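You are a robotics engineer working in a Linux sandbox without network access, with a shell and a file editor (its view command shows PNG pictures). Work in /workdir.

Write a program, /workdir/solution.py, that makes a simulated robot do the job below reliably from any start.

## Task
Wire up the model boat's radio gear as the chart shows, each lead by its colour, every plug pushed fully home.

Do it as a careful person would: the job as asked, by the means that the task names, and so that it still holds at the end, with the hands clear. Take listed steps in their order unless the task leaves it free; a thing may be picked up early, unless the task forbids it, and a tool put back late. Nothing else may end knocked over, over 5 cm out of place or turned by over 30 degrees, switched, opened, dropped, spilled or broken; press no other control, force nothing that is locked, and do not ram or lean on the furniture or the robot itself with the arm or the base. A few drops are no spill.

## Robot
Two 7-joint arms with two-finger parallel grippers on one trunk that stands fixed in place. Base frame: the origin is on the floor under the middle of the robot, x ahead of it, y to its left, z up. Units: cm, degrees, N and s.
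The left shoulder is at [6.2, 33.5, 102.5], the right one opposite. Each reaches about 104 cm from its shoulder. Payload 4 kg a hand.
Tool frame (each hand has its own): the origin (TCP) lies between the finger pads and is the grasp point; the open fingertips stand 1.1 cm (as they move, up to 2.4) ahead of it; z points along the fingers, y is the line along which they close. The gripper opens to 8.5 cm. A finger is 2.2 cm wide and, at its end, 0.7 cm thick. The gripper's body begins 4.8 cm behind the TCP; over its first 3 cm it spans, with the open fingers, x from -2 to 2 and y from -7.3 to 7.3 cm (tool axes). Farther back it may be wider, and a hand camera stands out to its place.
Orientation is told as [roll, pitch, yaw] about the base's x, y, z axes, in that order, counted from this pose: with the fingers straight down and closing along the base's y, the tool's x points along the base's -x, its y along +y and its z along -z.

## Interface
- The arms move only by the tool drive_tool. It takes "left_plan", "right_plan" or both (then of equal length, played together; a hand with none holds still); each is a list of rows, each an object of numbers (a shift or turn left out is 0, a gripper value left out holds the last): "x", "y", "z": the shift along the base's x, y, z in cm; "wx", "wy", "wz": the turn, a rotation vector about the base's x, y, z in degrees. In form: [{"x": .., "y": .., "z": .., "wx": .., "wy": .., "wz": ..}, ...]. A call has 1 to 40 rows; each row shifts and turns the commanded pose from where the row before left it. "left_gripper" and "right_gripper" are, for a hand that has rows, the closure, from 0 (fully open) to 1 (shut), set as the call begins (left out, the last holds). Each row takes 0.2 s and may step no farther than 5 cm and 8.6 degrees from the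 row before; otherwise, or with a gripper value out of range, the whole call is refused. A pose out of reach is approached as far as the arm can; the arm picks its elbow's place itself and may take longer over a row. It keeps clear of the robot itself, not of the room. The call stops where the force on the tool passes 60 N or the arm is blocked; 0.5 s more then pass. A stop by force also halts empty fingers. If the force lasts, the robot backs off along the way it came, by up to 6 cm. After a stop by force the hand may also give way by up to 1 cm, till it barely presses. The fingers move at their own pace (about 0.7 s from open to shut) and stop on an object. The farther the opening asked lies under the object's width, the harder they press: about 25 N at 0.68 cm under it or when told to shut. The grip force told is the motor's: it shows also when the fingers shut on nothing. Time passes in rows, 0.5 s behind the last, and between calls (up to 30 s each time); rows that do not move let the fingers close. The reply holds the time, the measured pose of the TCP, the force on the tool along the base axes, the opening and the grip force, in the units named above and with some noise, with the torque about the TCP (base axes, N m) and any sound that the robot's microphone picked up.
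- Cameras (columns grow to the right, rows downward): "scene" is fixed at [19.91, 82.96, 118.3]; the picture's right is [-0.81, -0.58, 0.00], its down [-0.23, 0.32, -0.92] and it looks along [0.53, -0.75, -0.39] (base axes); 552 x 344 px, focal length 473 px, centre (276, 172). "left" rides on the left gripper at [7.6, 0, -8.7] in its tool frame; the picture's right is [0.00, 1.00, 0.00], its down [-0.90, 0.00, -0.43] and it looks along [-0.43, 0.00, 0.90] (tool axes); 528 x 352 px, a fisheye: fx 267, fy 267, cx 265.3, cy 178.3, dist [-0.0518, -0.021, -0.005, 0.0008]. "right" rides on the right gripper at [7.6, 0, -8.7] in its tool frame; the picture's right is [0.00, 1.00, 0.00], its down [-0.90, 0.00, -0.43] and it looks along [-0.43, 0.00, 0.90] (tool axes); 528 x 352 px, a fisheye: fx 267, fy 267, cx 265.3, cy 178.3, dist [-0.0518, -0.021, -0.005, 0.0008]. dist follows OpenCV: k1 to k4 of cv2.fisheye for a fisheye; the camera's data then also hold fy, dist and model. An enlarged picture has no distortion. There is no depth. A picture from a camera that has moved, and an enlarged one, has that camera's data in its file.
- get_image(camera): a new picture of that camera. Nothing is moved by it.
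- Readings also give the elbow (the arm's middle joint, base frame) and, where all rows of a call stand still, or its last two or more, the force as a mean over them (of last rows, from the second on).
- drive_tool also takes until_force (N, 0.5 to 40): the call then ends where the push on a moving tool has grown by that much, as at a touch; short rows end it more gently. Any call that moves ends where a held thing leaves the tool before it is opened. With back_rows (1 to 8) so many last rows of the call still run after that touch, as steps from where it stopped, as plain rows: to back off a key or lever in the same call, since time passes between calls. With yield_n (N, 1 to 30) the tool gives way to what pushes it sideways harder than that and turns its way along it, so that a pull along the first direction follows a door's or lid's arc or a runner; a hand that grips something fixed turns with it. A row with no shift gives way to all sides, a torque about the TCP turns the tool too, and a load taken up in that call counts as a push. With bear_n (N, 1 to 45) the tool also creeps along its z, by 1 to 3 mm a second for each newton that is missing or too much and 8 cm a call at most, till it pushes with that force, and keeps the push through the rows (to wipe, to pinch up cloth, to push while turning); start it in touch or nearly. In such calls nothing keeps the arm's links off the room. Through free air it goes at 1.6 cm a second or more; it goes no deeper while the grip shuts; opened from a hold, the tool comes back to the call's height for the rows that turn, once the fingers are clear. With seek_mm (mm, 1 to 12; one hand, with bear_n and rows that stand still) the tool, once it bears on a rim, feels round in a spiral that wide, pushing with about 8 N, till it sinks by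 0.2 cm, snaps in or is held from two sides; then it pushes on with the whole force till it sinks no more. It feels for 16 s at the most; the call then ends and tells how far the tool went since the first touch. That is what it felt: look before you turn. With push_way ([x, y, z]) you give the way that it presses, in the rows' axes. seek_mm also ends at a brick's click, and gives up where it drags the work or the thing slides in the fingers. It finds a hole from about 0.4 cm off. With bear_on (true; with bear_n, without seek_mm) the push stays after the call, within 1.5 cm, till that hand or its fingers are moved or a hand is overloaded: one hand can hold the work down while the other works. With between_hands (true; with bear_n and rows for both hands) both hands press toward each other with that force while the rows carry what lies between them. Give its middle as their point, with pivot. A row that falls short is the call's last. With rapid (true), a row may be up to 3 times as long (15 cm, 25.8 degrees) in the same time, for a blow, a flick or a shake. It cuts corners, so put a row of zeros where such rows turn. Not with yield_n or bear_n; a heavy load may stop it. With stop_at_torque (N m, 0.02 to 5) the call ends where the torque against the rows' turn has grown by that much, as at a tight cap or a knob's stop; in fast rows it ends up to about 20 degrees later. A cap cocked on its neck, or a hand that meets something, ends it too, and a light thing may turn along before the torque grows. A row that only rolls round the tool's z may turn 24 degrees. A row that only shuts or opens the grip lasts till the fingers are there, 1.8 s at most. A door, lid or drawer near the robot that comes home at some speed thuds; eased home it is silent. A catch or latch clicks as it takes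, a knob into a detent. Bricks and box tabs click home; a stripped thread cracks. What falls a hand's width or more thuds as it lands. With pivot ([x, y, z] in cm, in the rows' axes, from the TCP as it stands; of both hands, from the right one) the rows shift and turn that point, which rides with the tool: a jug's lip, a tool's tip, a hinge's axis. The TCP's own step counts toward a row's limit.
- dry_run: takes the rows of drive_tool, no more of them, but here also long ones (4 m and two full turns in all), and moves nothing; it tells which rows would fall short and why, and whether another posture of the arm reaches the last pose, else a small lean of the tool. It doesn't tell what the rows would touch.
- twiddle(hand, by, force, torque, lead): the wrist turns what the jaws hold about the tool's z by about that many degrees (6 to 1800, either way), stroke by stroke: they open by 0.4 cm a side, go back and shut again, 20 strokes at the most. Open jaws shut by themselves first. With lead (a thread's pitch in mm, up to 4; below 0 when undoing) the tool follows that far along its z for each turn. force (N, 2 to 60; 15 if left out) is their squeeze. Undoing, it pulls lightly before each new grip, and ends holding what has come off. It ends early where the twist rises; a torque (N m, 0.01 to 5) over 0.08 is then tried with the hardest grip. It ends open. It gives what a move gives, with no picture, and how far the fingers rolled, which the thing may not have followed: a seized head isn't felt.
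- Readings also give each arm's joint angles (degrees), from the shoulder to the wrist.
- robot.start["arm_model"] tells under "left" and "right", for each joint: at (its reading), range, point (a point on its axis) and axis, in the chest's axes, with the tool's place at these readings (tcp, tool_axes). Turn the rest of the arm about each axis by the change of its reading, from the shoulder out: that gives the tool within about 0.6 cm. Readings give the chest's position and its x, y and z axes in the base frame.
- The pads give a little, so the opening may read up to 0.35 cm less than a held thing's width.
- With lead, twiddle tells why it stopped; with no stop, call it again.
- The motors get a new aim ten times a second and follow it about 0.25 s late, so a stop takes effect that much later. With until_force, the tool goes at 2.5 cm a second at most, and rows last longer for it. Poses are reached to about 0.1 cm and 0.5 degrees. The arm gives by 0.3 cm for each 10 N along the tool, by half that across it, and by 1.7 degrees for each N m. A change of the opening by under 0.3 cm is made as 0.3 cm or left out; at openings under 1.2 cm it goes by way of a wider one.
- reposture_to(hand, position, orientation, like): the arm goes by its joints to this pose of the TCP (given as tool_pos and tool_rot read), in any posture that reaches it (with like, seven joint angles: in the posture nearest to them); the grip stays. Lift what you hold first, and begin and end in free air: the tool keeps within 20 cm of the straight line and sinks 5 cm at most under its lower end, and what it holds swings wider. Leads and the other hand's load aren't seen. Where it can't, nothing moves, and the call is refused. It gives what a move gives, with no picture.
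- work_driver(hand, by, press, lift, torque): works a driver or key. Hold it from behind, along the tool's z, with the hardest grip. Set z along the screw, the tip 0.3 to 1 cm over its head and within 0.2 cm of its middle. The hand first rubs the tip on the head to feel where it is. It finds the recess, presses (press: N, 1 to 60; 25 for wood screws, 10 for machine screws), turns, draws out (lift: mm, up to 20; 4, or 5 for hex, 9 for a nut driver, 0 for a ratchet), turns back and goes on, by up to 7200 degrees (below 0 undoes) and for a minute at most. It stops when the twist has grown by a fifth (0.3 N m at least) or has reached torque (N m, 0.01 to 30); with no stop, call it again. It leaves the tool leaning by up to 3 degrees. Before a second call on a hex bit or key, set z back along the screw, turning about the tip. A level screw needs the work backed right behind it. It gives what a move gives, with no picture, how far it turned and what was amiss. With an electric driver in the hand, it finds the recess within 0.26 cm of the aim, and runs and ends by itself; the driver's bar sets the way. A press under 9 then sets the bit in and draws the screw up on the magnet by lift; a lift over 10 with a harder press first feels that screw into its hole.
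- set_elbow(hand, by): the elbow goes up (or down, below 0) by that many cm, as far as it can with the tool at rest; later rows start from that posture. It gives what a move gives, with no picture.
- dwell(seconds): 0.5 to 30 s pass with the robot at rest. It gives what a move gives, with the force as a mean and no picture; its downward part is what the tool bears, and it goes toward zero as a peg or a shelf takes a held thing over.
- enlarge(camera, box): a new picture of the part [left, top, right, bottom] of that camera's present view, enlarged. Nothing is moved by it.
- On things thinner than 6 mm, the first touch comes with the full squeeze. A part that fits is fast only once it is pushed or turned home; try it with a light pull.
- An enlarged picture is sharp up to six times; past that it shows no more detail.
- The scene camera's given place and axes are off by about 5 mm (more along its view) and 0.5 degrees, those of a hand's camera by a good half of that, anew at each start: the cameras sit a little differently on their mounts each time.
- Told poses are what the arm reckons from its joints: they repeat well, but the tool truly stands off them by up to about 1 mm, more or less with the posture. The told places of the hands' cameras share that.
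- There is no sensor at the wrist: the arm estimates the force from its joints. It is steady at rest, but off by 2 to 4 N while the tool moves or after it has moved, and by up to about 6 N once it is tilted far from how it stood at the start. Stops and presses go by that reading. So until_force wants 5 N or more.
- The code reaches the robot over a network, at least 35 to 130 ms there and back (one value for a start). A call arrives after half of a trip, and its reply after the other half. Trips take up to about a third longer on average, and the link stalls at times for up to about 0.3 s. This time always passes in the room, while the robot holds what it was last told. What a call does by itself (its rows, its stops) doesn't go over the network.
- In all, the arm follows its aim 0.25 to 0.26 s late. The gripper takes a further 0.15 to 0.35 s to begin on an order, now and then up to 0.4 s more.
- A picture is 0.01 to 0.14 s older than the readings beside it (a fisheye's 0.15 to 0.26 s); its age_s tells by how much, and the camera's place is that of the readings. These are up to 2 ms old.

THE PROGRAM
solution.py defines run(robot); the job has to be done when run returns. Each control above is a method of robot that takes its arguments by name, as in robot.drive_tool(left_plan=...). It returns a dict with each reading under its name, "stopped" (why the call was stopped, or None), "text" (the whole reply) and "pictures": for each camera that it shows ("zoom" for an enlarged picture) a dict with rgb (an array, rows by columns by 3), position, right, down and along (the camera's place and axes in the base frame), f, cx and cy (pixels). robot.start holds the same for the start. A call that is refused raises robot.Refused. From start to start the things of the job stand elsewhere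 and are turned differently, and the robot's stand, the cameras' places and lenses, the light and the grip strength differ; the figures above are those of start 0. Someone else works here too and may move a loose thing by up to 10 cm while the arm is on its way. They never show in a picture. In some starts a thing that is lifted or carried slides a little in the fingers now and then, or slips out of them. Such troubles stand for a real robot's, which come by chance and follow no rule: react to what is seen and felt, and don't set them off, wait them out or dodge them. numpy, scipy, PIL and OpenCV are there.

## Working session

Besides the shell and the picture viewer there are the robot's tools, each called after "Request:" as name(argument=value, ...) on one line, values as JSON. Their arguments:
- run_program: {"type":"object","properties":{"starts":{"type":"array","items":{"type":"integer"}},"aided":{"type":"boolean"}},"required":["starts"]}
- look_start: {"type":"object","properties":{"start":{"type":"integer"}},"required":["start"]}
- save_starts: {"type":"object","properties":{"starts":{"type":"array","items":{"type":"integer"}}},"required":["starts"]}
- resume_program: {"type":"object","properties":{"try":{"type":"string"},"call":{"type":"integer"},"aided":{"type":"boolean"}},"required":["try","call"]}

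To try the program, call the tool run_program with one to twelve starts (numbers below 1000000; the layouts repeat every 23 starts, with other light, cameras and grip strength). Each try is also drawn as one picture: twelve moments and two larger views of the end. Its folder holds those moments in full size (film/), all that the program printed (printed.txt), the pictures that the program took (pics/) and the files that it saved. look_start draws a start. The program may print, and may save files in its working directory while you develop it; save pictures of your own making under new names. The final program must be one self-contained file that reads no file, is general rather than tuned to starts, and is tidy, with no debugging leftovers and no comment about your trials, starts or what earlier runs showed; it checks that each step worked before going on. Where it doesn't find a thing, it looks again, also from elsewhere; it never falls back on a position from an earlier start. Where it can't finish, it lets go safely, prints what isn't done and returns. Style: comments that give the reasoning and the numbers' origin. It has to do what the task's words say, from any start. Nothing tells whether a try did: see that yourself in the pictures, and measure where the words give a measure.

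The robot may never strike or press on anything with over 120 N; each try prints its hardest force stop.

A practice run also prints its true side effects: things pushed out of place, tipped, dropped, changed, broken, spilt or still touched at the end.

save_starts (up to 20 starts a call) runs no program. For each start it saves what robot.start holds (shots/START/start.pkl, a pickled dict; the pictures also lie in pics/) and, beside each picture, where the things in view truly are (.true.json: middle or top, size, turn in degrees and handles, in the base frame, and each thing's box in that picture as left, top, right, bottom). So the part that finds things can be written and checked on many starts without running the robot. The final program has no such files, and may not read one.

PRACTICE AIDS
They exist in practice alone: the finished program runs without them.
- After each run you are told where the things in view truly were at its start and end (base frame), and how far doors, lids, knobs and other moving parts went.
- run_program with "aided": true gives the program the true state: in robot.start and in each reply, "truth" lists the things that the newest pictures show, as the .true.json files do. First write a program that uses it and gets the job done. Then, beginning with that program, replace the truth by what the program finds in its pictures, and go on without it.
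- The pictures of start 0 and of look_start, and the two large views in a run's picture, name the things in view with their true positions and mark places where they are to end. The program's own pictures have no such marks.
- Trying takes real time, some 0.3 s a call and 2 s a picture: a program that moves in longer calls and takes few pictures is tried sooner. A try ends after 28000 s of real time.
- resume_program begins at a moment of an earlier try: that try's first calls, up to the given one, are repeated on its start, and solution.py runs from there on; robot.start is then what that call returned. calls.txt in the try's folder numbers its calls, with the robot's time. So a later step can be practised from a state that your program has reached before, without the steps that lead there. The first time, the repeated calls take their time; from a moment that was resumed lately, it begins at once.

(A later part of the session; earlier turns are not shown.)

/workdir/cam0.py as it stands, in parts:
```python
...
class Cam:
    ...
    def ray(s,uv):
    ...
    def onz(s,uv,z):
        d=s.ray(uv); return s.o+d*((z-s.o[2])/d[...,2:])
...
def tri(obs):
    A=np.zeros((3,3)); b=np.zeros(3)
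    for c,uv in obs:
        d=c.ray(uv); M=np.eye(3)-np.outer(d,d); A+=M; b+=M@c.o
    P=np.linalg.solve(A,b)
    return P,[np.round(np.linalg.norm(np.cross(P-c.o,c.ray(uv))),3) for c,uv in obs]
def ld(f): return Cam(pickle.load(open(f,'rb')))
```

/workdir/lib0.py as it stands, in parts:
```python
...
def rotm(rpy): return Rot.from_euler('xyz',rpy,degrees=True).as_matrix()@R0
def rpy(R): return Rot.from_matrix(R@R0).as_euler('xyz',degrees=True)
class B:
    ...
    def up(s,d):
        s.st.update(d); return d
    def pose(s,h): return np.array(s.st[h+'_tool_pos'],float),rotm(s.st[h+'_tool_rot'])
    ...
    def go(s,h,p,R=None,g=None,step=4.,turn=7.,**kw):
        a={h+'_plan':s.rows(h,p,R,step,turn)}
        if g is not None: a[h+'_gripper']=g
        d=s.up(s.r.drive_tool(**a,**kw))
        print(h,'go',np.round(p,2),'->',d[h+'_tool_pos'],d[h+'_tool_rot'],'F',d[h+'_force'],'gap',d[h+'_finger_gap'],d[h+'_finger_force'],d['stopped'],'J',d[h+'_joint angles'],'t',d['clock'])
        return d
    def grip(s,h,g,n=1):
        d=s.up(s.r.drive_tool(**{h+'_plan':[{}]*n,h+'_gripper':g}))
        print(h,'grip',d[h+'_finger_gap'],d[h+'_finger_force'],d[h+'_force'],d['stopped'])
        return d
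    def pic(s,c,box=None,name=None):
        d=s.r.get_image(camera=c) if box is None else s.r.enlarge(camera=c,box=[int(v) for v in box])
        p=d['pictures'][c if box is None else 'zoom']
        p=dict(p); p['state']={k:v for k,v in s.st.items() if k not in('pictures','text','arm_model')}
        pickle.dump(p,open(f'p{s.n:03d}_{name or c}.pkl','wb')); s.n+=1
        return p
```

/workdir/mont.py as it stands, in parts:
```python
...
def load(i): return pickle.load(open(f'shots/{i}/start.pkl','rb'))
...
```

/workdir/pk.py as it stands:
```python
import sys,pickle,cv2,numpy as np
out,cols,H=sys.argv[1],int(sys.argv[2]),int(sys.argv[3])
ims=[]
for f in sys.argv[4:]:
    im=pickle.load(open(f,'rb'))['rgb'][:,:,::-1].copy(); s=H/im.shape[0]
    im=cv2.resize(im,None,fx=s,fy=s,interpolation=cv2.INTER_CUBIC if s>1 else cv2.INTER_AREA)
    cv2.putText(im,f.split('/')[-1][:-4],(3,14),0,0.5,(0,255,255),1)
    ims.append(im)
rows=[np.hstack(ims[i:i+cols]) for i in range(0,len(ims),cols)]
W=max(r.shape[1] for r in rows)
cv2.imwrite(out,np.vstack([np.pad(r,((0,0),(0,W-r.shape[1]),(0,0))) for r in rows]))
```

View /workdir/v/a.png

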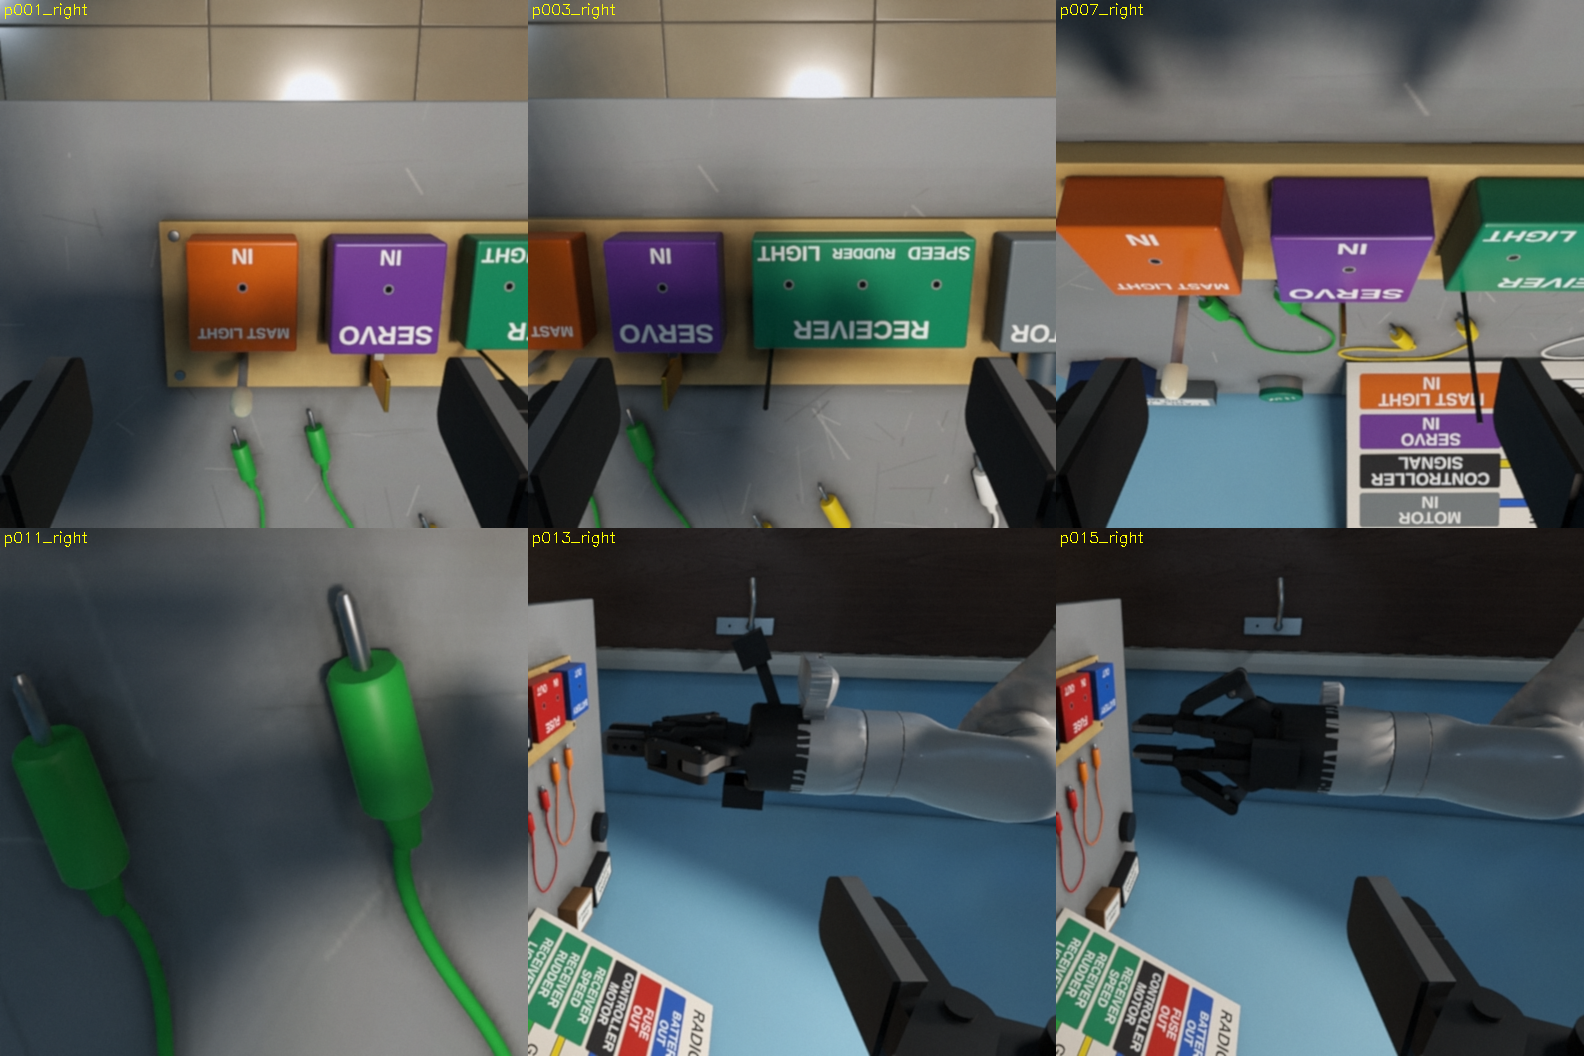

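View /workdir/v/b.png

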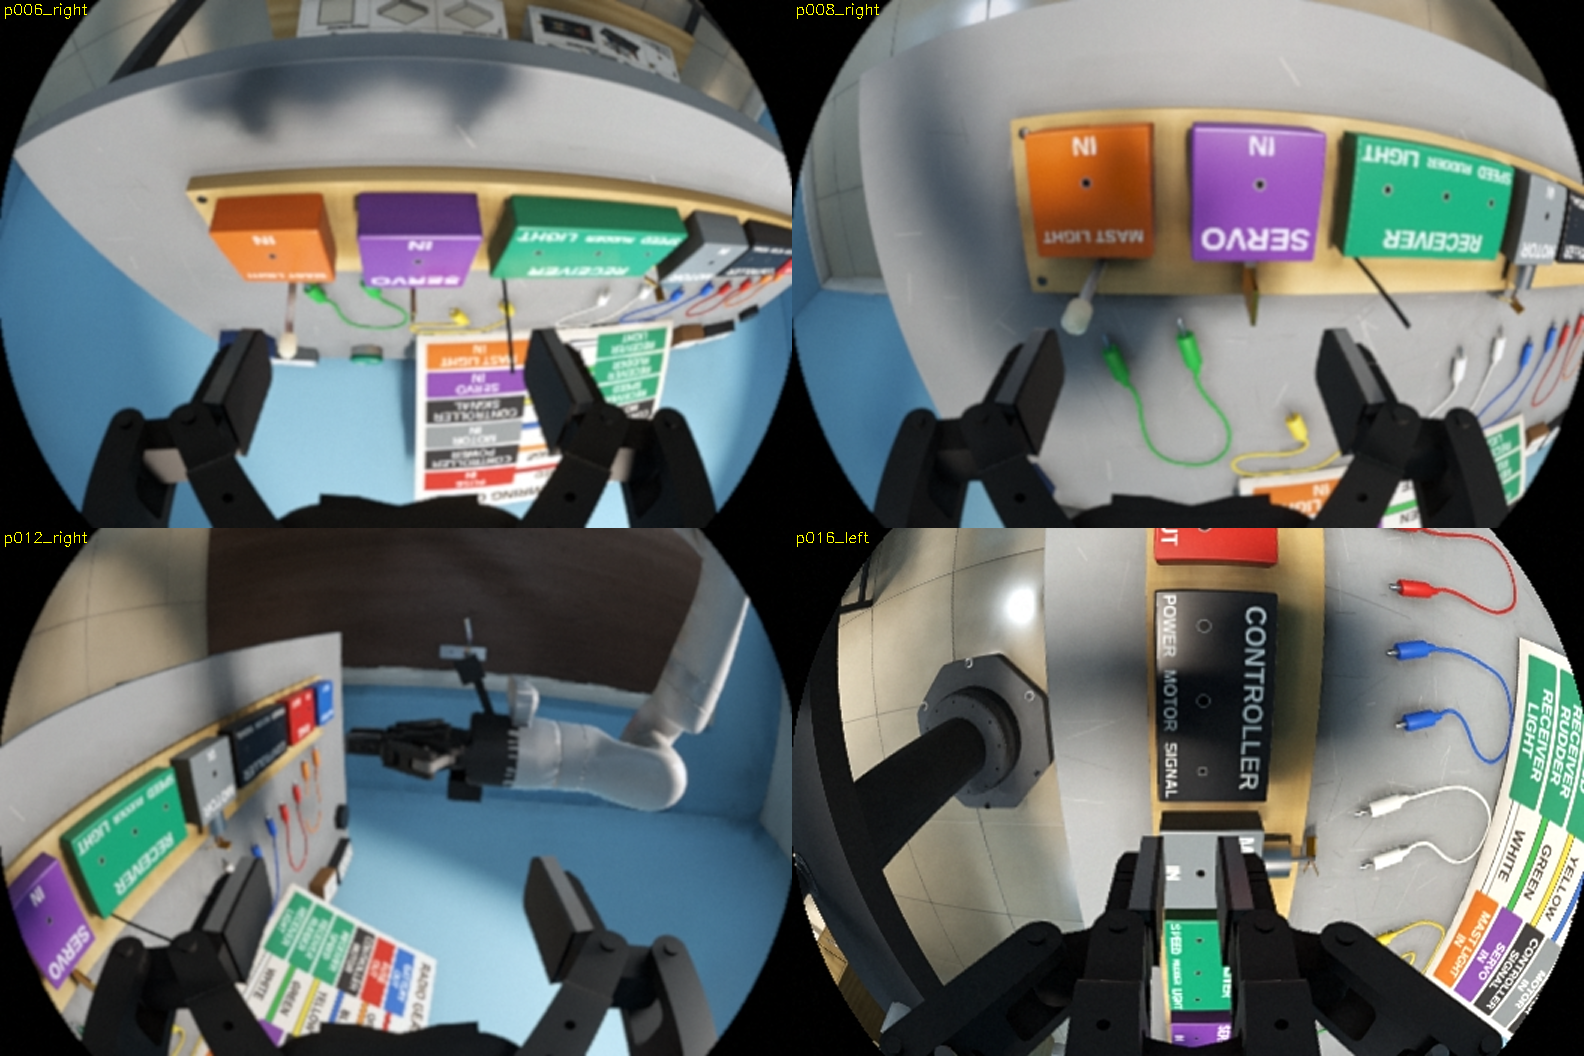

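```bash
cd /workdir; cat > m1.py <<'E'
from cam0 import *
import glob
np.set_printoptions(precision=2,suppress=True)
R='runs/004_start0/'
c={i:ld(glob.glob(R+f'p{i:03d}*')[0]) for i in range(17)}
print('mast sock',tri([(c[1],(242,287.5)),(c[7],(1156-1056,261)),(c[8],((1086-792)/1.5,183/1.5))]))
print('servo sock',tri([(c[1],(388.5,289)),(c[3],(662-528,288)),(c[7],(1349-1056,269)),(c[8],((1260-792)/1.5,184/1.5))]))
print('light sock',tri([(c[1],(509,286)),(c[3],(788.5-528,284.5)),(c[7],(1513-1056,257.5)),(c[8],((1387-792)/1.5,190/1.5))]))
print('mast top',tri([(c[1],(242,403)),(c[7],(1175-1056,381)),(c[8],((1076-792)/1.5,316/1.5))]))
print('ant top',tri([(c[3],(766-528,408)),(c[7],(1479-1056,420)),(c[8],((1408-792)/1.5,326/1.5))]))
print('rudder top',tri([(c[1],(387,410)),(c[3],(665-528,409)),(c[8],((1254-792)/1.5,324/1.5))]))
print('rudder top f',tri([(c[1],(385,377)),(c[3],(665-528,377))]))
print('board corner',tri([(c[1],(160,222)),(c[8],((1011-792)/1.5,120/1.5)),(c[6],(188/1.5,190/1.5))]))
print('board corner2',tri([(c[1],(167,386)),(c[8],((1031-792)/1.5,292/1.5))]))
print('table edge',c[1].onz((264,100),74))
# gripper profile
cam=c[13]
def ony(cam,uv,y):
    d=cam.ray(uv); return cam.o+d*((y-cam.o[1])/d[1])
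for n,uv in dict(tip1=(608,735),tip2=(608,753),cam1=(733,648),cam2=(760,628),cam3=(772,652),cam4=(746,670),box1=(723,806),box2=(762,810),box3=(727,775),base1=(752,706),base2=(752,782),vis1=(810,657),vis2=(838,680),wr1=(870,710),wr2=(870,795),kn=(716,712),kn2=(712,783)).items():
    P=ony(cam,(uv[0]-528,uv[1]-528),20); print(n,'tool x',round(60-P[0],1),'z',round(92-P[2],1))
cam=c[15]
for n,uv in dict(tip1=(1133,722),tip2=(1133,755),a=(1180,712),b=(1188,692),c=(1240,668),d=(1253,690),e=(1183,782),f=(1233,814),g=(1175,714)).items():
    P=ony(cam,(uv[0]-1056,uv[1]-528),20); print(n,'tool y',round(60-P[0],1),'z',round(92-P[2],1))
# chart
s=Cam(pickle.load(open('shots/0/start.pkl','rb'))['pictures']['scene'])
print('chart bl',s.onz((414/3,640/3),74),'br',s.onz((792/3,452/3),74))
bl=s.onz((414/3,640/3),74); br=s.onz((792/3,452/3),74)
print(ony(s,(213/3,218/3),bl[1]),ony(s,(646/3,137/3),br[1]))
# plug
cam=c[11]
for n,uv in dict(tip=(343,590),pinbase=(362,665),bl=(329,680),br=(402,662),el=(360,815),er=(433,797),end=(407,848)).items():
    print(n,cam.onz((uv[0],uv[1]-528),74.65))
E
python3 m1.py
```

```text
mast sock (array([ 60.92, -21.31,  77.83]), [np.float64(0.091), np.float64(0.078), np.float64(0.019)])
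servo sock (array([ 60.92, -12.79,  78.14]), [np.float64(0.076), np.float64(0.096), np.float64(0.062), np.float64(0.052)])
light sock (array([60.95, -5.48, 77.49]), [np.float64(0.079), np.float64(0.147), np.float64(0.104), np.float64(0.115)])
mast top (array([ 66.06, -21.25,  81.93]), [np.float64(0.047), np.float64(0.059), np.float64(0.058)])
ant top (array([65.43, -6.49, 83.85]), [np.float64(0.091), np.float64(0.077), np.float64(0.054)])
rudder top (array([ 68.15, -12.76,  79.21]), [np.float64(0.042), np.float64(0.043), np.float64(0.028)])
rudder top f (array([ 66.36, -12.8 ,  78.51]), [np.float64(0.066), np.float64(0.066)])
board corner (array([ 57.5 , -26.55,  74.94]), [np.float64(0.038), np.float64(0.028), np.float64(0.057)])
board corner2 (array([ 68.63, -26.63,  75.2 ]), [np.float64(0.029), np.float64(0.029)])
table edge [ 50.19 -20.09  74.  ]
tip1 tool x 0.1 z 2.3
tip2 tool x -1.6 z 2.4
cam1 tool x 7.8 z -8.3
cam2 tool x 9.3 z -10.3
cam3 tool x 7.6 z -11.4
cam4 tool x 6.1 z -9.5
box1 tool x -6.1 z -8.3
box2 tool x -6.2 z -11.9
box3 tool x -3.0 z -8.5
base1 tool x 3.3 z -10.2
base2 tool x -3.5 z -10.7
vis1 tool x 7.3 z -14.3
vis2 tool x 5.6 z -16.6
wr1 tool x 3.4 z -19.4
wr2 tool x -4.0 z -20.8
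kn tool x 2.6 z -7.2
kn2 tool x -3.9 z -7.2
tip1 tool y 1.3 z 2.5
tip2 tool y -1.8 z 2.7
a tool y 2.4 z -1.7
b tool y 4.1 z -2.4
c tool y 6.2 z -6.7
d tool y 4.5 z -7.9
e tool y -4.2 z -2.0
f tool y -7.1 z -6.7
g tool y 2.2 z -1.3
chart bl [90.28 31.42 74.  ] br [ 91.16 -11.34  74.  ]
[105.45  31.42 100.04] [106.81 -11.34 100.03]
tip [ 70.91 -16.88  74.65]
pinbase [ 72.22 -16.53  74.65]
bl [ 72.49 -17.06  74.65]
br [ 72.17 -15.89  74.65]
el [ 75.11 -16.47  74.65]
er [ 74.74 -15.23  74.65]
end [ 75.8  -15.62  74.65]
```

```bash
cd /workdir; cat >> lib0.py <<'E'
def frame(psi,a,side=-1):
    """tool axes to grip a lying plug whose pin points to azimuth psi, leaning by a; side=-1: camera on the cord's side"""
    u=np.array([np.cos(np.radians(psi)),np.sin(np.radians(psi)),0]); n=np.array([0,0,-1.])
    return axes(u,n,a,side)
def axes(u,n,a,side=-1):
    a=np.radians(a); z=np.sin(a)*u+np.cos(a)*n; x=side*(np.cos(a)*u-np.sin(a)*n)
    return np.array([x,np.cross(z,x),z]).T
def upright(phi,a,side=-1):
    return axes(np.array([0,0,-1.]),np.array([np.cos(np.radians(phi)),np.sin(np.radians(phi)),0]),a,side)
def gapc(g): return float(np.interp(g,[0,0.77,1.68,2.55,3.39,4.27,8.5],[1,.9,.8,.7,.6,.5,0]))
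E
cat > e3.py <<'E'
def run(robot):
    b=B(robot); h='left'
    np.set_printoptions(precision=2,suppress=True)
    b.go('right',[50,0,100],rotm([60,0,-20]))
    psi=-171; a=5
    R=frame(psi,a); u=np.array([np.cos(np.radians(psi)),np.sin(np.radians(psi)),0])
    P=np.array([75.3,37.2,74.65])-0.3*u
    d=b.up(robot.reposture_to(hand=h,position=[72,36,92],orientation=list(map(float,rpy(R))))); print(d['text'])
    b.pic(h); b.pic(h,[150,60,380,290])
    T=P-R[:,2]*1.75
    b.go(h,T+[0,0,4],R,g=gapc(3.0))
    b.pic(h); b.pic(h,[205,170,325,290])
    d=b.go(h,T-[0,0,.5],R,step=.5,until_force=6)
    b.go(h,b.pose(h)[0]+[0,0,.15],R)
    b.grip(h,1.0)
    b.pic(h,[205,170,325,290])
    p=b.pose(h)[0]
    b.go(h,p+[-2,0,7],R); b.pic('scene',[60,150,280,330])
    b.go(h,[63,37,85],upright(0,a+45)); b.pic('scene',[60,150,280,330])
    b.go(h,[59,38,83],upright(0,a)); b.pic('scene',[60,150,280,330])
    b.pic(h); b.pic(h,[205,170,325,290])
    b.pic('right')
    print(b.st['text'])
E
cat lib0.py e3.py > solution.py
```

```text
(no output)
```

Request:
run_program(starts=[0], aided=true)

```text
start 0: the program ran to its end; ended at 25 s after 20 calls; force stops 0; side effects: red lead a is still touched; picture: runs/005_start0/film.png
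truly, at the start (base frame, cm): red lead middle [84.5, 35.9, 74.2]; red plug middle [75.3, 37.2, 74.6], turned -81.0 degrees; red plug middle [76.2, 31.7, 74.6], turned -81.0 degrees; orange lead middle [81.6, 45.1, 74.2]; orange plug middle [72.5, 47.4, 74.6], turned -87.0 degrees; orange plug middle [72.8, 41.8, 74.6], turned -87.0 degrees; blue lead middle [85.1, 23.4, 74.2]; blue plug middle [76.0, 26.9, 74.6], turned -75.0 degrees; blue plug middle [77.4, 21.6, 74.6], turned -75.0 degrees; yellow lead middle [87.5, -5.6, 74.2]; yellow plug middle [79.5, -2.0, 74.6], turned -63.0 degrees; yellow plug middle [82.0, -6.9, 74.6], turned -63.0 degrees; green lead middle [82.8, -16.4, 74.2]; green plug middle [73.2, -16.1, 74.6], turned -75.0 degrees; green plug middle [74.7, -21.4, 74.6], turned -75.0 degrees; white lead middle [84.9, 12.0, 74.2]
truly, at the end (base frame, cm): red lead middle [67.9, 40.0, 79.6]; red plug middle [60.9, 38.1, 82.4], turned -89.0 degrees; red plug middle [74.5, 30.6, 74.7], turned 17.0 degrees; orange lead middle [81.6, 45.1, 74.2]; orange plug middle [72.5, 47.4, 74.6], turned -87.0 degrees; orange plug middle [72.8, 41.8, 74.6], turned -87.0 degrees; blue lead middle [85.1, 23.4, 74.2]; blue plug middle [76.0, 26.9, 74.7], turned -75.0 degrees; blue plug middle [77.4, 21.6, 74.6], turned -75.0 degrees; yellow lead middle [87.5, -5.6, 74.2]; yellow plug middle [79.5, -2.0, 74.6], turned -63.0 degrees; yellow plug middle [82.0, -6.9, 74.6], turned -63.0 degrees; green lead middle [82.8, -16.4, 74.2]; green plug middle [73.2, -16.1, 74.6], turned -75.0 degrees; green plug middle [74.7, -21.4, 74.6], turned -75.0 degrees; white lead middle [84.9, 12.0, 74.2]
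 0.3]
left_wrist_torque: [0.18, 0.06, 0.09]
left_finger_gap: 8.5
left_finger_force: 0.1
left_joint angles: [-4.5, 62.7, -7.8, 25.7, 6.4, 96.7, -8.1]
left_elbow: [43.2, 36.49, 121.8]
right_tool_pos: [49.97, -0.01, 99.97]
right_tool_rot: [60.0, 0.0, -19.9]
right_force: [-0.8, 0.6, 0.7]
right_wrist_torque: [-0.13, 0.07, -0.14]
right_finger_gap: 8.5
right_finger_force: 0.1
right_joint angles: [-33.5, 48.8, -73.6, 118.4, -29.6, 0.5, 176.4]
right_elbow: [31.49, -51.11, 130.7]
chest position: [0.01, 0.02, 102.49]
chest axes: [[1.0, 0.0, 0.0], [0.0, 1.0, 0.0], [0.0, 0.0, 1.0]]
left go [75.75 37.27 80.39] -> [75.78, 37.27, 80.36] [0.0, -5.1, -171.2] F [2.4, -1.3, -1.0] gap 3.01 0.0 None J [-4.4, 78.5, -6.7, 11.2, 6.1, 95.4, -5.7] t 12.9
left go [75.75 37.27 75.89] -> [75.8, 37.31, 76.49] [0.0, -5.1, -171.2] F [0.3, -1.1, 0.6] gap 3.01 0.1 stopped in row 9 (left hand): the force on the tool changed by as much as was asked; the commanded pose now lies on the row's line, as far along as the tool got J [-4.6, 79.8, -6.6, 15.3, 6.0, 90.1, -5.9] t 15.8
left go [75.8  37.31 76.64] -> [75.8, 37.28, 76.57] [0.0, -5.1, -170.7] F [-1.1, -1.0, -1.0] gap 3.01 0.1 None J [-4.6, 79.7, -6.6, 15.3, 5.9, 90.1, -6.4] t 16.7
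left grip 1.29 24.9 [-1.1, -1.0, -1.0] None
left go [73.8  37.29 83.57] -> [73.75, 37.3, 83.64] [0.2, -4.7, -171.2] F [0.5, -2.7, -0.9] gap 1.29 24.9 None J [-5.5, 68.8, -7.0, 27.5, 5.8, 88.5, -6.5] t 19.4
left go [63 37 85] -> [62.98, 36.98, 84.98] [-0.1, 39.9, -179.8] F [1.6, -1.6, 0.4] gap 1.29 24.6 None J [-5.9, 34.5, 0.2, 120.1, 14.7, -14.9, -9.8] t 22.2
left go [59 38 83] -> [59.04, 38.07, 82.98] [-0.7, 85.0, 179.2] F [1.4, -1.8, -0.3] gap 1.29 25.2 None J [-26.4, 80.2, -14.1, 137.3, 24.1, -113.9, 27.5] t 24.8
clock: 24.8
left_tool_pos: [59.04, 38.07, 82.98]
left_tool_rot: [-0.7, 85.0, 179.2]
left_force: [1.4, -1.8, -0.3]
left_wrist_torque: [-0.12, -0.04, 0.31]
left_finger_gap: 1.29
left_finger_force: 25.2
left_joint angles: [-26.4, 80.2, -14.1, 137.3, 24.1, -113.9, 27.5]
left_elbow: [42.89, 51.91, 109.78]
right_tool_pos: [49.96, -0.02, 99.97]
right_tool_rot: [60.0, 0.0, -20.0]
right_force: [-0.1, 1.6, 0.1]
right_wrist_torque: [-0.19, -0.19, -0.14]
right_finger_gap: 8.5
right_finger_force: 0.1
right_joint angles: [-33.6, 48.8, -73.7, 118.4, -29.5, 0.5, 176.3]
right_elbow: [31.49, -51.09, 130.61]
left joints allow a turn about the tool's z of: [160.0, -280.0]
chest position: [0.01, 0.02, 102.49]
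chest axes: [[1.0, 0.0, 0.0], [0.0, 1.0, 0.0], [0.0, 0.0, 1.0]]
```

```bash
cd /workdir; R=runs/005_start0; python3 pk.py v/a.png 3 400 $R/p00[0-4]* $R/p009*;  python3 pk.py v/b.png 3 400 $R/p00[5-8]* $R/p010*; head -3 $R/printed.txt
```

```text
right go [ 50   0 100] -> [49.93, 0.0, 99.99] [60.0, 0.0, -19.9] F [-0.9, 0.9, 1.4] gap 8.5 0.0 None J [-33.5, 48.8, -73.7, 118.4, -29.7, 0.5, 176.5] t 2.9
clock: 11.2
left_tool_pos: [71.96, 36.0, 92.09]
```

View /workdir/v/a.png

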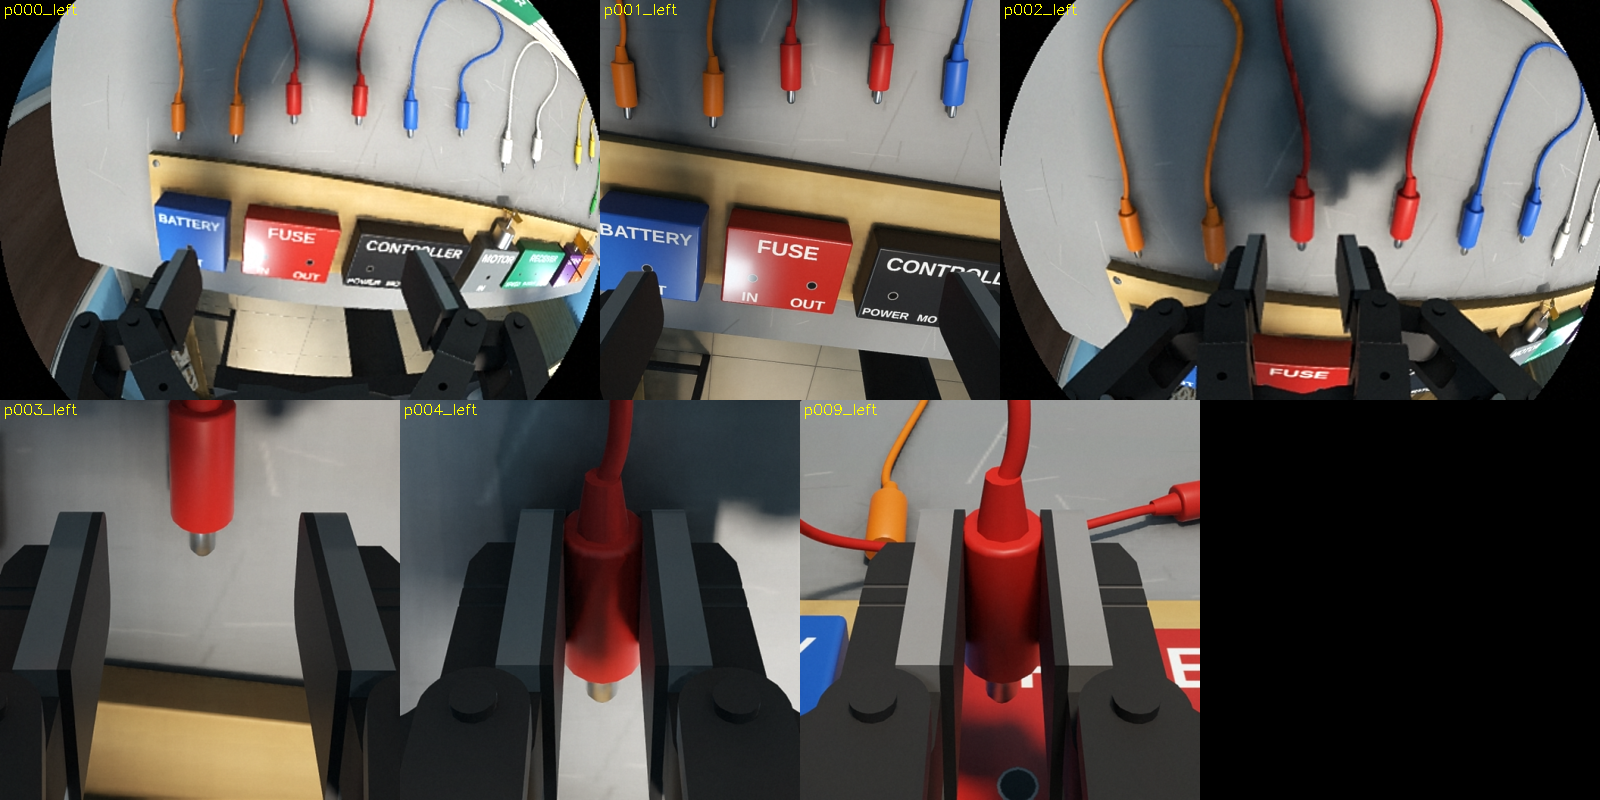

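View /workdir/v/b.png

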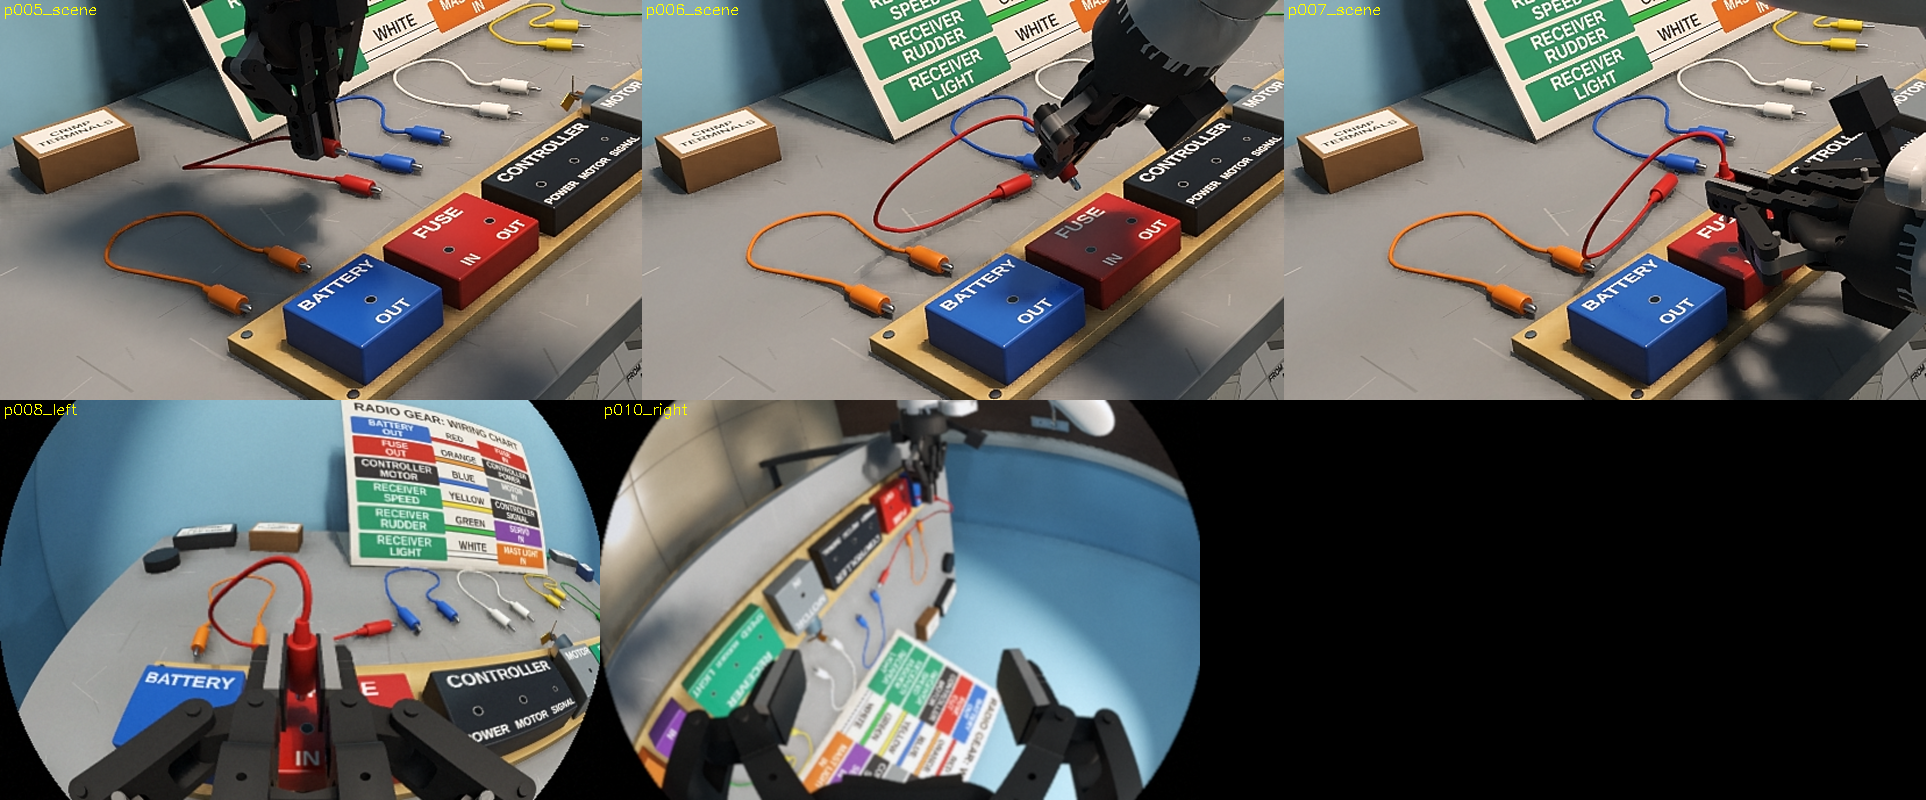

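```bash
cd /workdir; cat > m2.py <<'E'
from cam0 import *
import glob
np.set_printoptions(precision=2,suppress=True)
a=ld('runs/003_start0/p002_left.pkl'); a2=ld('runs/003_start0/p003_left.pkl'); b=ld('runs/005_start0/p001_left.pkl'); c=ld('runs/005_start0/p009_left.pkl')
k=528/500; k2=528/400
print(tri([(a,((1083.5-750)*k,204*k)),(b,((754-600)*k2,278*k2)),(c,((1018-800)*k2,(786-400)*k2)),(a2,(464*352/500,54*352/500))]))
print(tri([(a,((1003-750)*k,204*k)),(b,((811.5-600)*k2,286*k2)),(a2,(362*352/500,50*352/500))]))
print(tri([(a,((889.5-750)*k,203*k)),(b,((893-600)*k2,296*k2)),(a2,(225*352/500,62*352/500))]))
print(tri([(a,((1220.5-750)*k,206*k)),(b,((647-600)*k2,269*k2)),(a2,(606*352/500,79*352/500))]))
print(c.onz(((1018-800)*k2,(786-400)*k2),77.8),c.onz(((998-800)*k2,(786-400)*k2),77.8),c.o, c.onz(((1001-800)*k2,(700-400)*k2),80.1))
E
python3 m2.py; cat runs/005_start0/calls.txt | tail -8
```

```text
(array([60.87, 37.68, 77.93]), [np.float64(0.106), np.float64(0.05), np.float64(0.075), np.float64(0.117)])
(array([60.89, 33.27, 78.07]), [np.float64(0.122), np.float64(0.074), np.float64(0.056)])
(array([60.84, 26.99, 78.02]), [np.float64(0.071), np.float64(0.068), np.float64(0.011)])
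(array([60.91, 45.12, 78.47]), [np.float64(0.165), np.float64(0.099), np.float64(0.069)])
[60.88 37.7  77.8 ] [60.88 38.08 77.8 ] [51.2  38.05 91.38] [60.93 38.02 80.1 ]
13 19.5 s enlarge
14 22.2 s drive_tool
15 22.3 s enlarge
16 24.8 s drive_tool
17 24.9 s enlarge
18 25.0 s get_image
19 25.1 s enlarge
20 25.3 s get_image
```

```bash
cd /workdir; cat > e4.py <<'E'
def run(robot):
    b=B(robot); h='left'
    np.set_printoptions(precision=2,suppress=True)
    b.up(robot.dwell(seconds=.5))
    R=upright(0,5)
    b.go(h,[59.02,37.72,81.3],R)
    b.pic(h,[235,200,305,290])
    for z in (80.9,80.7,80.5,80.3,80.1,79.9,79.7,79.5,79.3):
        p=b.pose(h)[0]
        d=b.up(robot.drive_tool(left_plan=[dict(z=-.2),{},{}]))
        print(d['left_tool_pos'],d['left_force'],d['left_wrist_torque'],d['stopped'],d['text'].split('\n')[-1], [k for k in d if 'sound' in k or 'heard' in k])
        if z in (80.7,80.3,79.9,79.3): b.pic(h,[235,200,305,290])
    print(d['text'])
    b.grip(h,gapc(2.2))
    b.pic(h,[235,200,305,290])
    b.go(h,b.pose(h)[0]+[-5,0,1.5],R)
    b.pic(h,[205,120,325,240])
    b.pic('scene',[60,150,280,330])
E
cat lib0.py e4.py > solution.py
```

```text
(no output)
```

Request:
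resume_program(try="runs/005_start0", call=16, aided=true)

```text
start 0: the program ran to its end; ended at 42 s after 21 calls; force stops 0; side effects: none; picture: runs/006_start0/film.png
truly, at the start (base frame, cm): red lead middle [84.5, 35.9, 74.2]; red plug middle [75.3, 37.2, 74.6], turned -81.0 degrees; red plug middle [76.2, 31.7, 74.6], turned -81.0 degrees; orange lead middle [81.6, 45.1, 74.2]; orange plug middle [72.5, 47.4, 74.6], turned -87.0 degrees; orange plug middle [72.8, 41.8, 74.6], turned -87.0 degrees; blue lead middle [85.1, 23.4, 74.2]; blue plug middle [76.0, 26.9, 74.6], turned -75.0 degrees; blue plug middle [77.4, 21.6, 74.6], turned -75.0 degrees; yellow lead middle [87.5, -5.6, 74.2]; yellow plug middle [79.5, -2.0, 74.6], turned -63.0 degrees; yellow plug middle [82.0, -6.9, 74.6], turned -63.0 degrees; green lead middle [82.8, -16.4, 74.2]; green plug middle [73.2, -16.1, 74.6], turned -75.0 degrees; green plug middle [74.7, -21.4, 74.6], turned -75.0 degrees; white lead middle [84.9, 12.0, 74.2]
truly, at the end (base frame, cm): red lead middle [67.7, 40.2, 78.3]; red plug middle [60.8, 37.8, 79.6], turned -89.0 degrees; red plug middle [74.3, 30.6, 74.7], turned 21.0 degrees; orange lead middle [81.6, 45.1, 74.2]; orange plug middle [72.5, 47.4, 74.6], turned -87.0 degrees; orange plug middle [72.8, 41.8, 74.7], turned -87.0 degrees; blue lead middle [85.1, 23.4, 74.2]; blue plug middle [76.0, 26.9, 74.7], turned -75.0 degrees; blue plug middle [77.4, 21.6, 74.6], turned -75.0 degrees; yellow lead middle [87.5, -5.6, 74.2]; yellow plug middle [79.5, -2.0, 74.6], turned -63.0 degrees; yellow plug middle [82.0, -6.9, 74.6], turned -63.0 degrees; green lead middle [82.8, -16.4, 74.2]; green plug middle [73.2, -16.1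, 74.6], turned -75.0 degrees; green plug middle [74.7, -21.4, 74.6], turned -75.0 degrees; white lead middle [84.9, 12.0, 74.2]
left go [59.02 37.72 81.3 ] -> [59.01, 37.67, 81.34] [0.5, 85.1, -179.6] F [-1.6, 0.7, -0.2] gap 1.29 24.8 None J [-28.3, 83.8, -16.6, 135.6, 26.0, -113.6, 31.4] t 26.7
[58.96, 37.69, 81.13] [-0.5, -1.4, 0.9] [-0.07, 0.09, 0.34] None chest axes: [[1.0, 0.0, 0.0], [0.0, 1.0, 0.0], [0.0, 0.0, 1.0]] []
[58.99, 37.67, 80.94] [-0.2, -0.5, 1.3] [-0.06, 0.18, 0.24] None chest axes: [[1.0, 0.0, 0.0], [0.0, 1.0, 0.0], [0.0, 0.0, 1.0]] []
[58.96, 37.67, 80.74] [-2.1, 0.6, 1.4] [-0.11, 0.18, 0.05] None chest axes: [[1.0, 0.0, 0.0], [0.0, 1.0, 0.0], [0.0, 0.0, 1.0]] []
[58.99, 37.77, 80.61] [-1.9, 1.0, 3.2] [-0.03, 0.03, 0.24] None chest axes: [[1.0, 0.0, 0.0001], [0.0, 1.0, 0.0], [-0.0001, 0.0, 1.0]] []
[58.97, 37.78, 80.52] [-2.6, 1.9, 4.5] [-0.06, 0.03, 0.08] None chest axes: [[1.0, 0.0, 0.0001], [0.0, 1.0, 0.0], [-0.0001, 0.0, 1.0]] []
[58.97, 37.77, 80.38] [-2.5, 1.2, 6.5] [-0.06, 0.07, 0.29] None chest axes: [[1.0, 0.0, 0.0002], [0.0, 1.0, 0.0], [-0.0002, 0.0, 1.0]] []
[58.96, 37.77, 80.38] [-3.7, 1.1, 8.5] [-0.06, 0.11, 0.26] None chest axes: [[1.0, 0.0, 0.0002], [0.0, 1.0, 0.0001], [-0.0002, -0.0001, 1.0]] []
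[58.94, 37.79, 80.24] [-3.8, 0.6, 10.4] [-0.1, 0.12, 0.35] None chest axes: [[1.0, 0.0, 0.0003], [0.0, 1.0, 0.0001], [-0.0003, -0.0001, 1.0]] []
[58.95, 37.78, 80.16] [-4.4, -0.3, 13.1] [-0.11, 0.15, 0.41] None chest axes: [[1.0, 0.0, 0.0004], [0.0, 1.0, 0.0001], [-0.0004, -0.0001, 1.0]] []
clock: 38.3
left_tool_pos: [58.95, 37.78, 80.16]
left_tool_rot: [-0.4, 85.7, 179.6]
left_force: [-4.4, -0.3, 13.1]
left_mean force: [-4.38, -0.3, 13.02]
left_wrist_torque: [-0.11, 0.15, 0.41]
left_finger_gap: 1.29
left_finger_force: 24.7
left_joint angles: [-39.9, 91.2, -27.5, 133.5, 34.1, -106.0, 47.3]
left_elbow: [37.9, 60.4, 101.92]
right_tool_pos: [49.94, -0.06, 99.99]
right_tool_rot: [60.0, 0.0, -20.0]
right_force: [0.1, 1.5, 0.5]
right_mean force: [0.05, 1.49, 0.39]
right_wrist_torque: [-0.18, -0.15, -0.08]
right_finger_gap: 8.5
right_finger_force: 0.1
right_joint angles: [-33.6, 48.8, -73.7, 118.4, -29.5, 0.5, 176.3]
right_elbow: [31.52, -51.1, 130.6]
left joints allow a turn about the tool's z of: [150.0, -270.0]
chest position: [-0.02, 0.01, 102.49]
chest axes: [[1.0, 0.0, 0.0004], [0.0, 1.0, 0.0001], [-0.0004, -0.0001, 1.0]]
left grip 2.24 0.1 [0.9, -1.5, 1.7] None
left go [53.94 37.78 81.66] -> [54.04, 37.67, 81.07] [-0.3, 84.4, 179.8] F [1.1, -3.6, -0.8] gap 2.24 0.1 None J [-48.7, 98.4, -30.9, 141.8, 41.9, -106.5, 62.7] t 41.3
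```

```bash
cd /workdir; R=runs/006_start0; python3 pk.py v/a.png 4 400 $R/p0*
```

```text
(no output)
```

View /workdir/v/a.png

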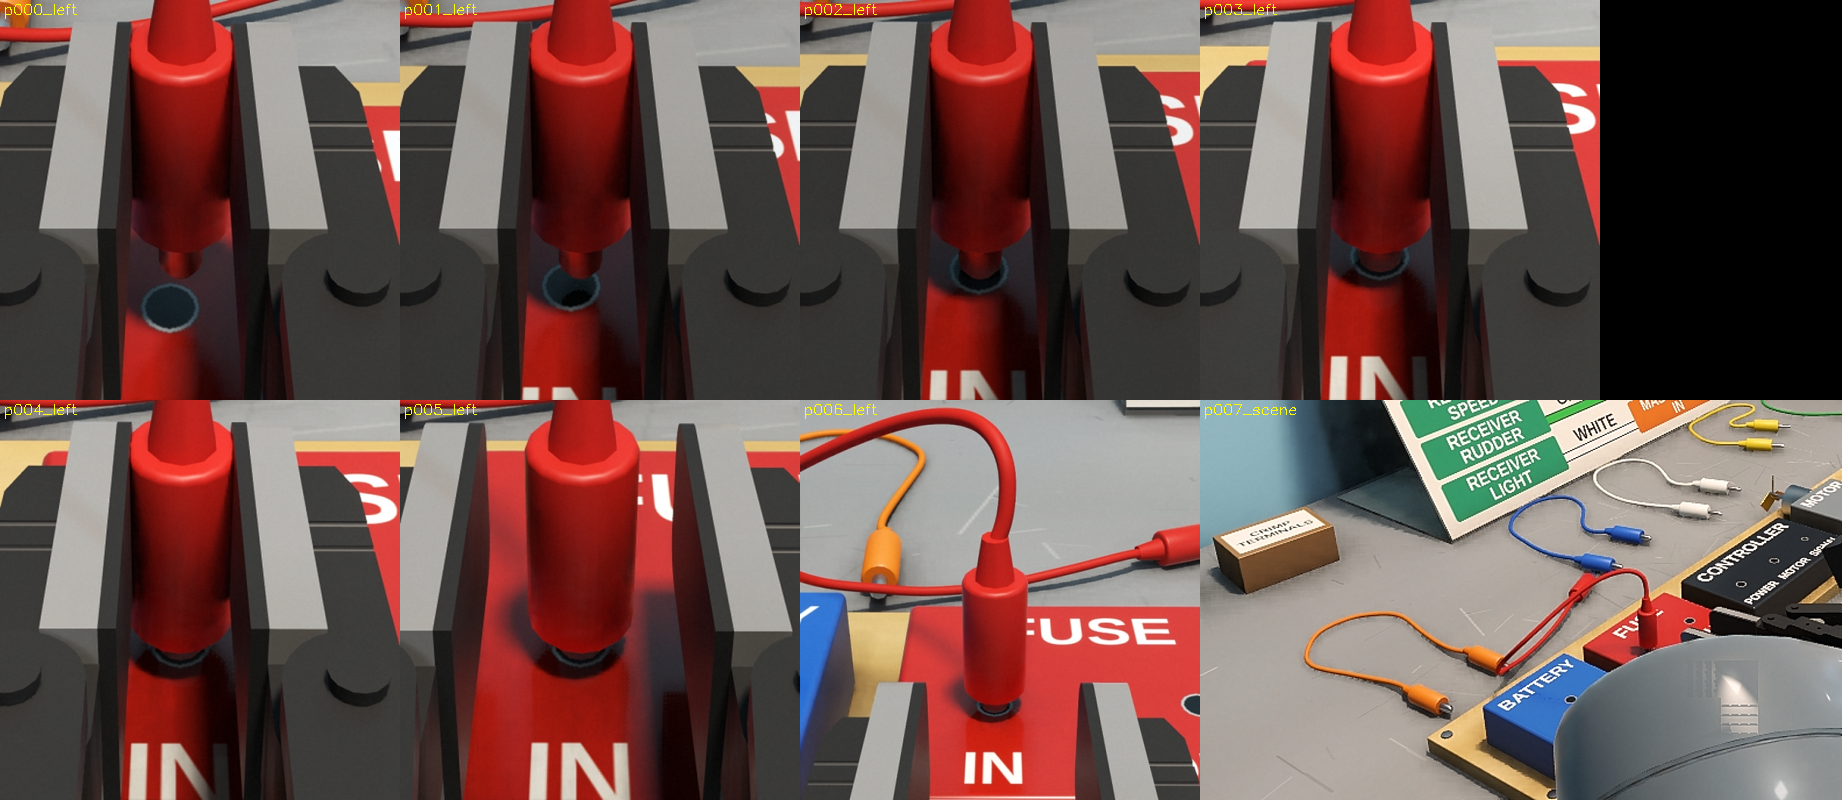

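```bash
cd /workdir; cat > e4.py <<'E'
def run(robot):
    b=B(robot); h='left'
    np.set_printoptions(precision=2,suppress=True)
    b.up(robot.dwell(seconds=.5))
    R=upright(0,5)
    b.go(h,[59.02,37.78,81.3],R)
    b.up(robot.drive_tool(left_plan=[dict(z=-.4)]*4+[{},{}]))
    for i in range(9):
        d=b.up(robot.drive_tool(left_plan=[dict(z=-.25),{},{}]))
        print(d['left_tool_pos'],d['left_tool_rot'],d['left_force'],d['left_wrist_torque'],d['stopped'],[l for l in d['text'].split('\n') if not l.startswith(('left','right','chest','clock'))],[t['centre'] for t in d['truth'] if t['name']=='red plug'])
        if i%2==0: b.pic(h,[235,200,305,290])
    b.grip(h,gapc(2.2))
    b.pic(h,[235,200,305,290])
    b.go(h,b.pose(h)[0]+[-5,0,1.5],R)
    b.pic(h,[205,120,325,240])
    b.pic('scene',[60,150,280,330])
E
cat lib0.py e4.py > solution.py
```

```text
(no output)
```

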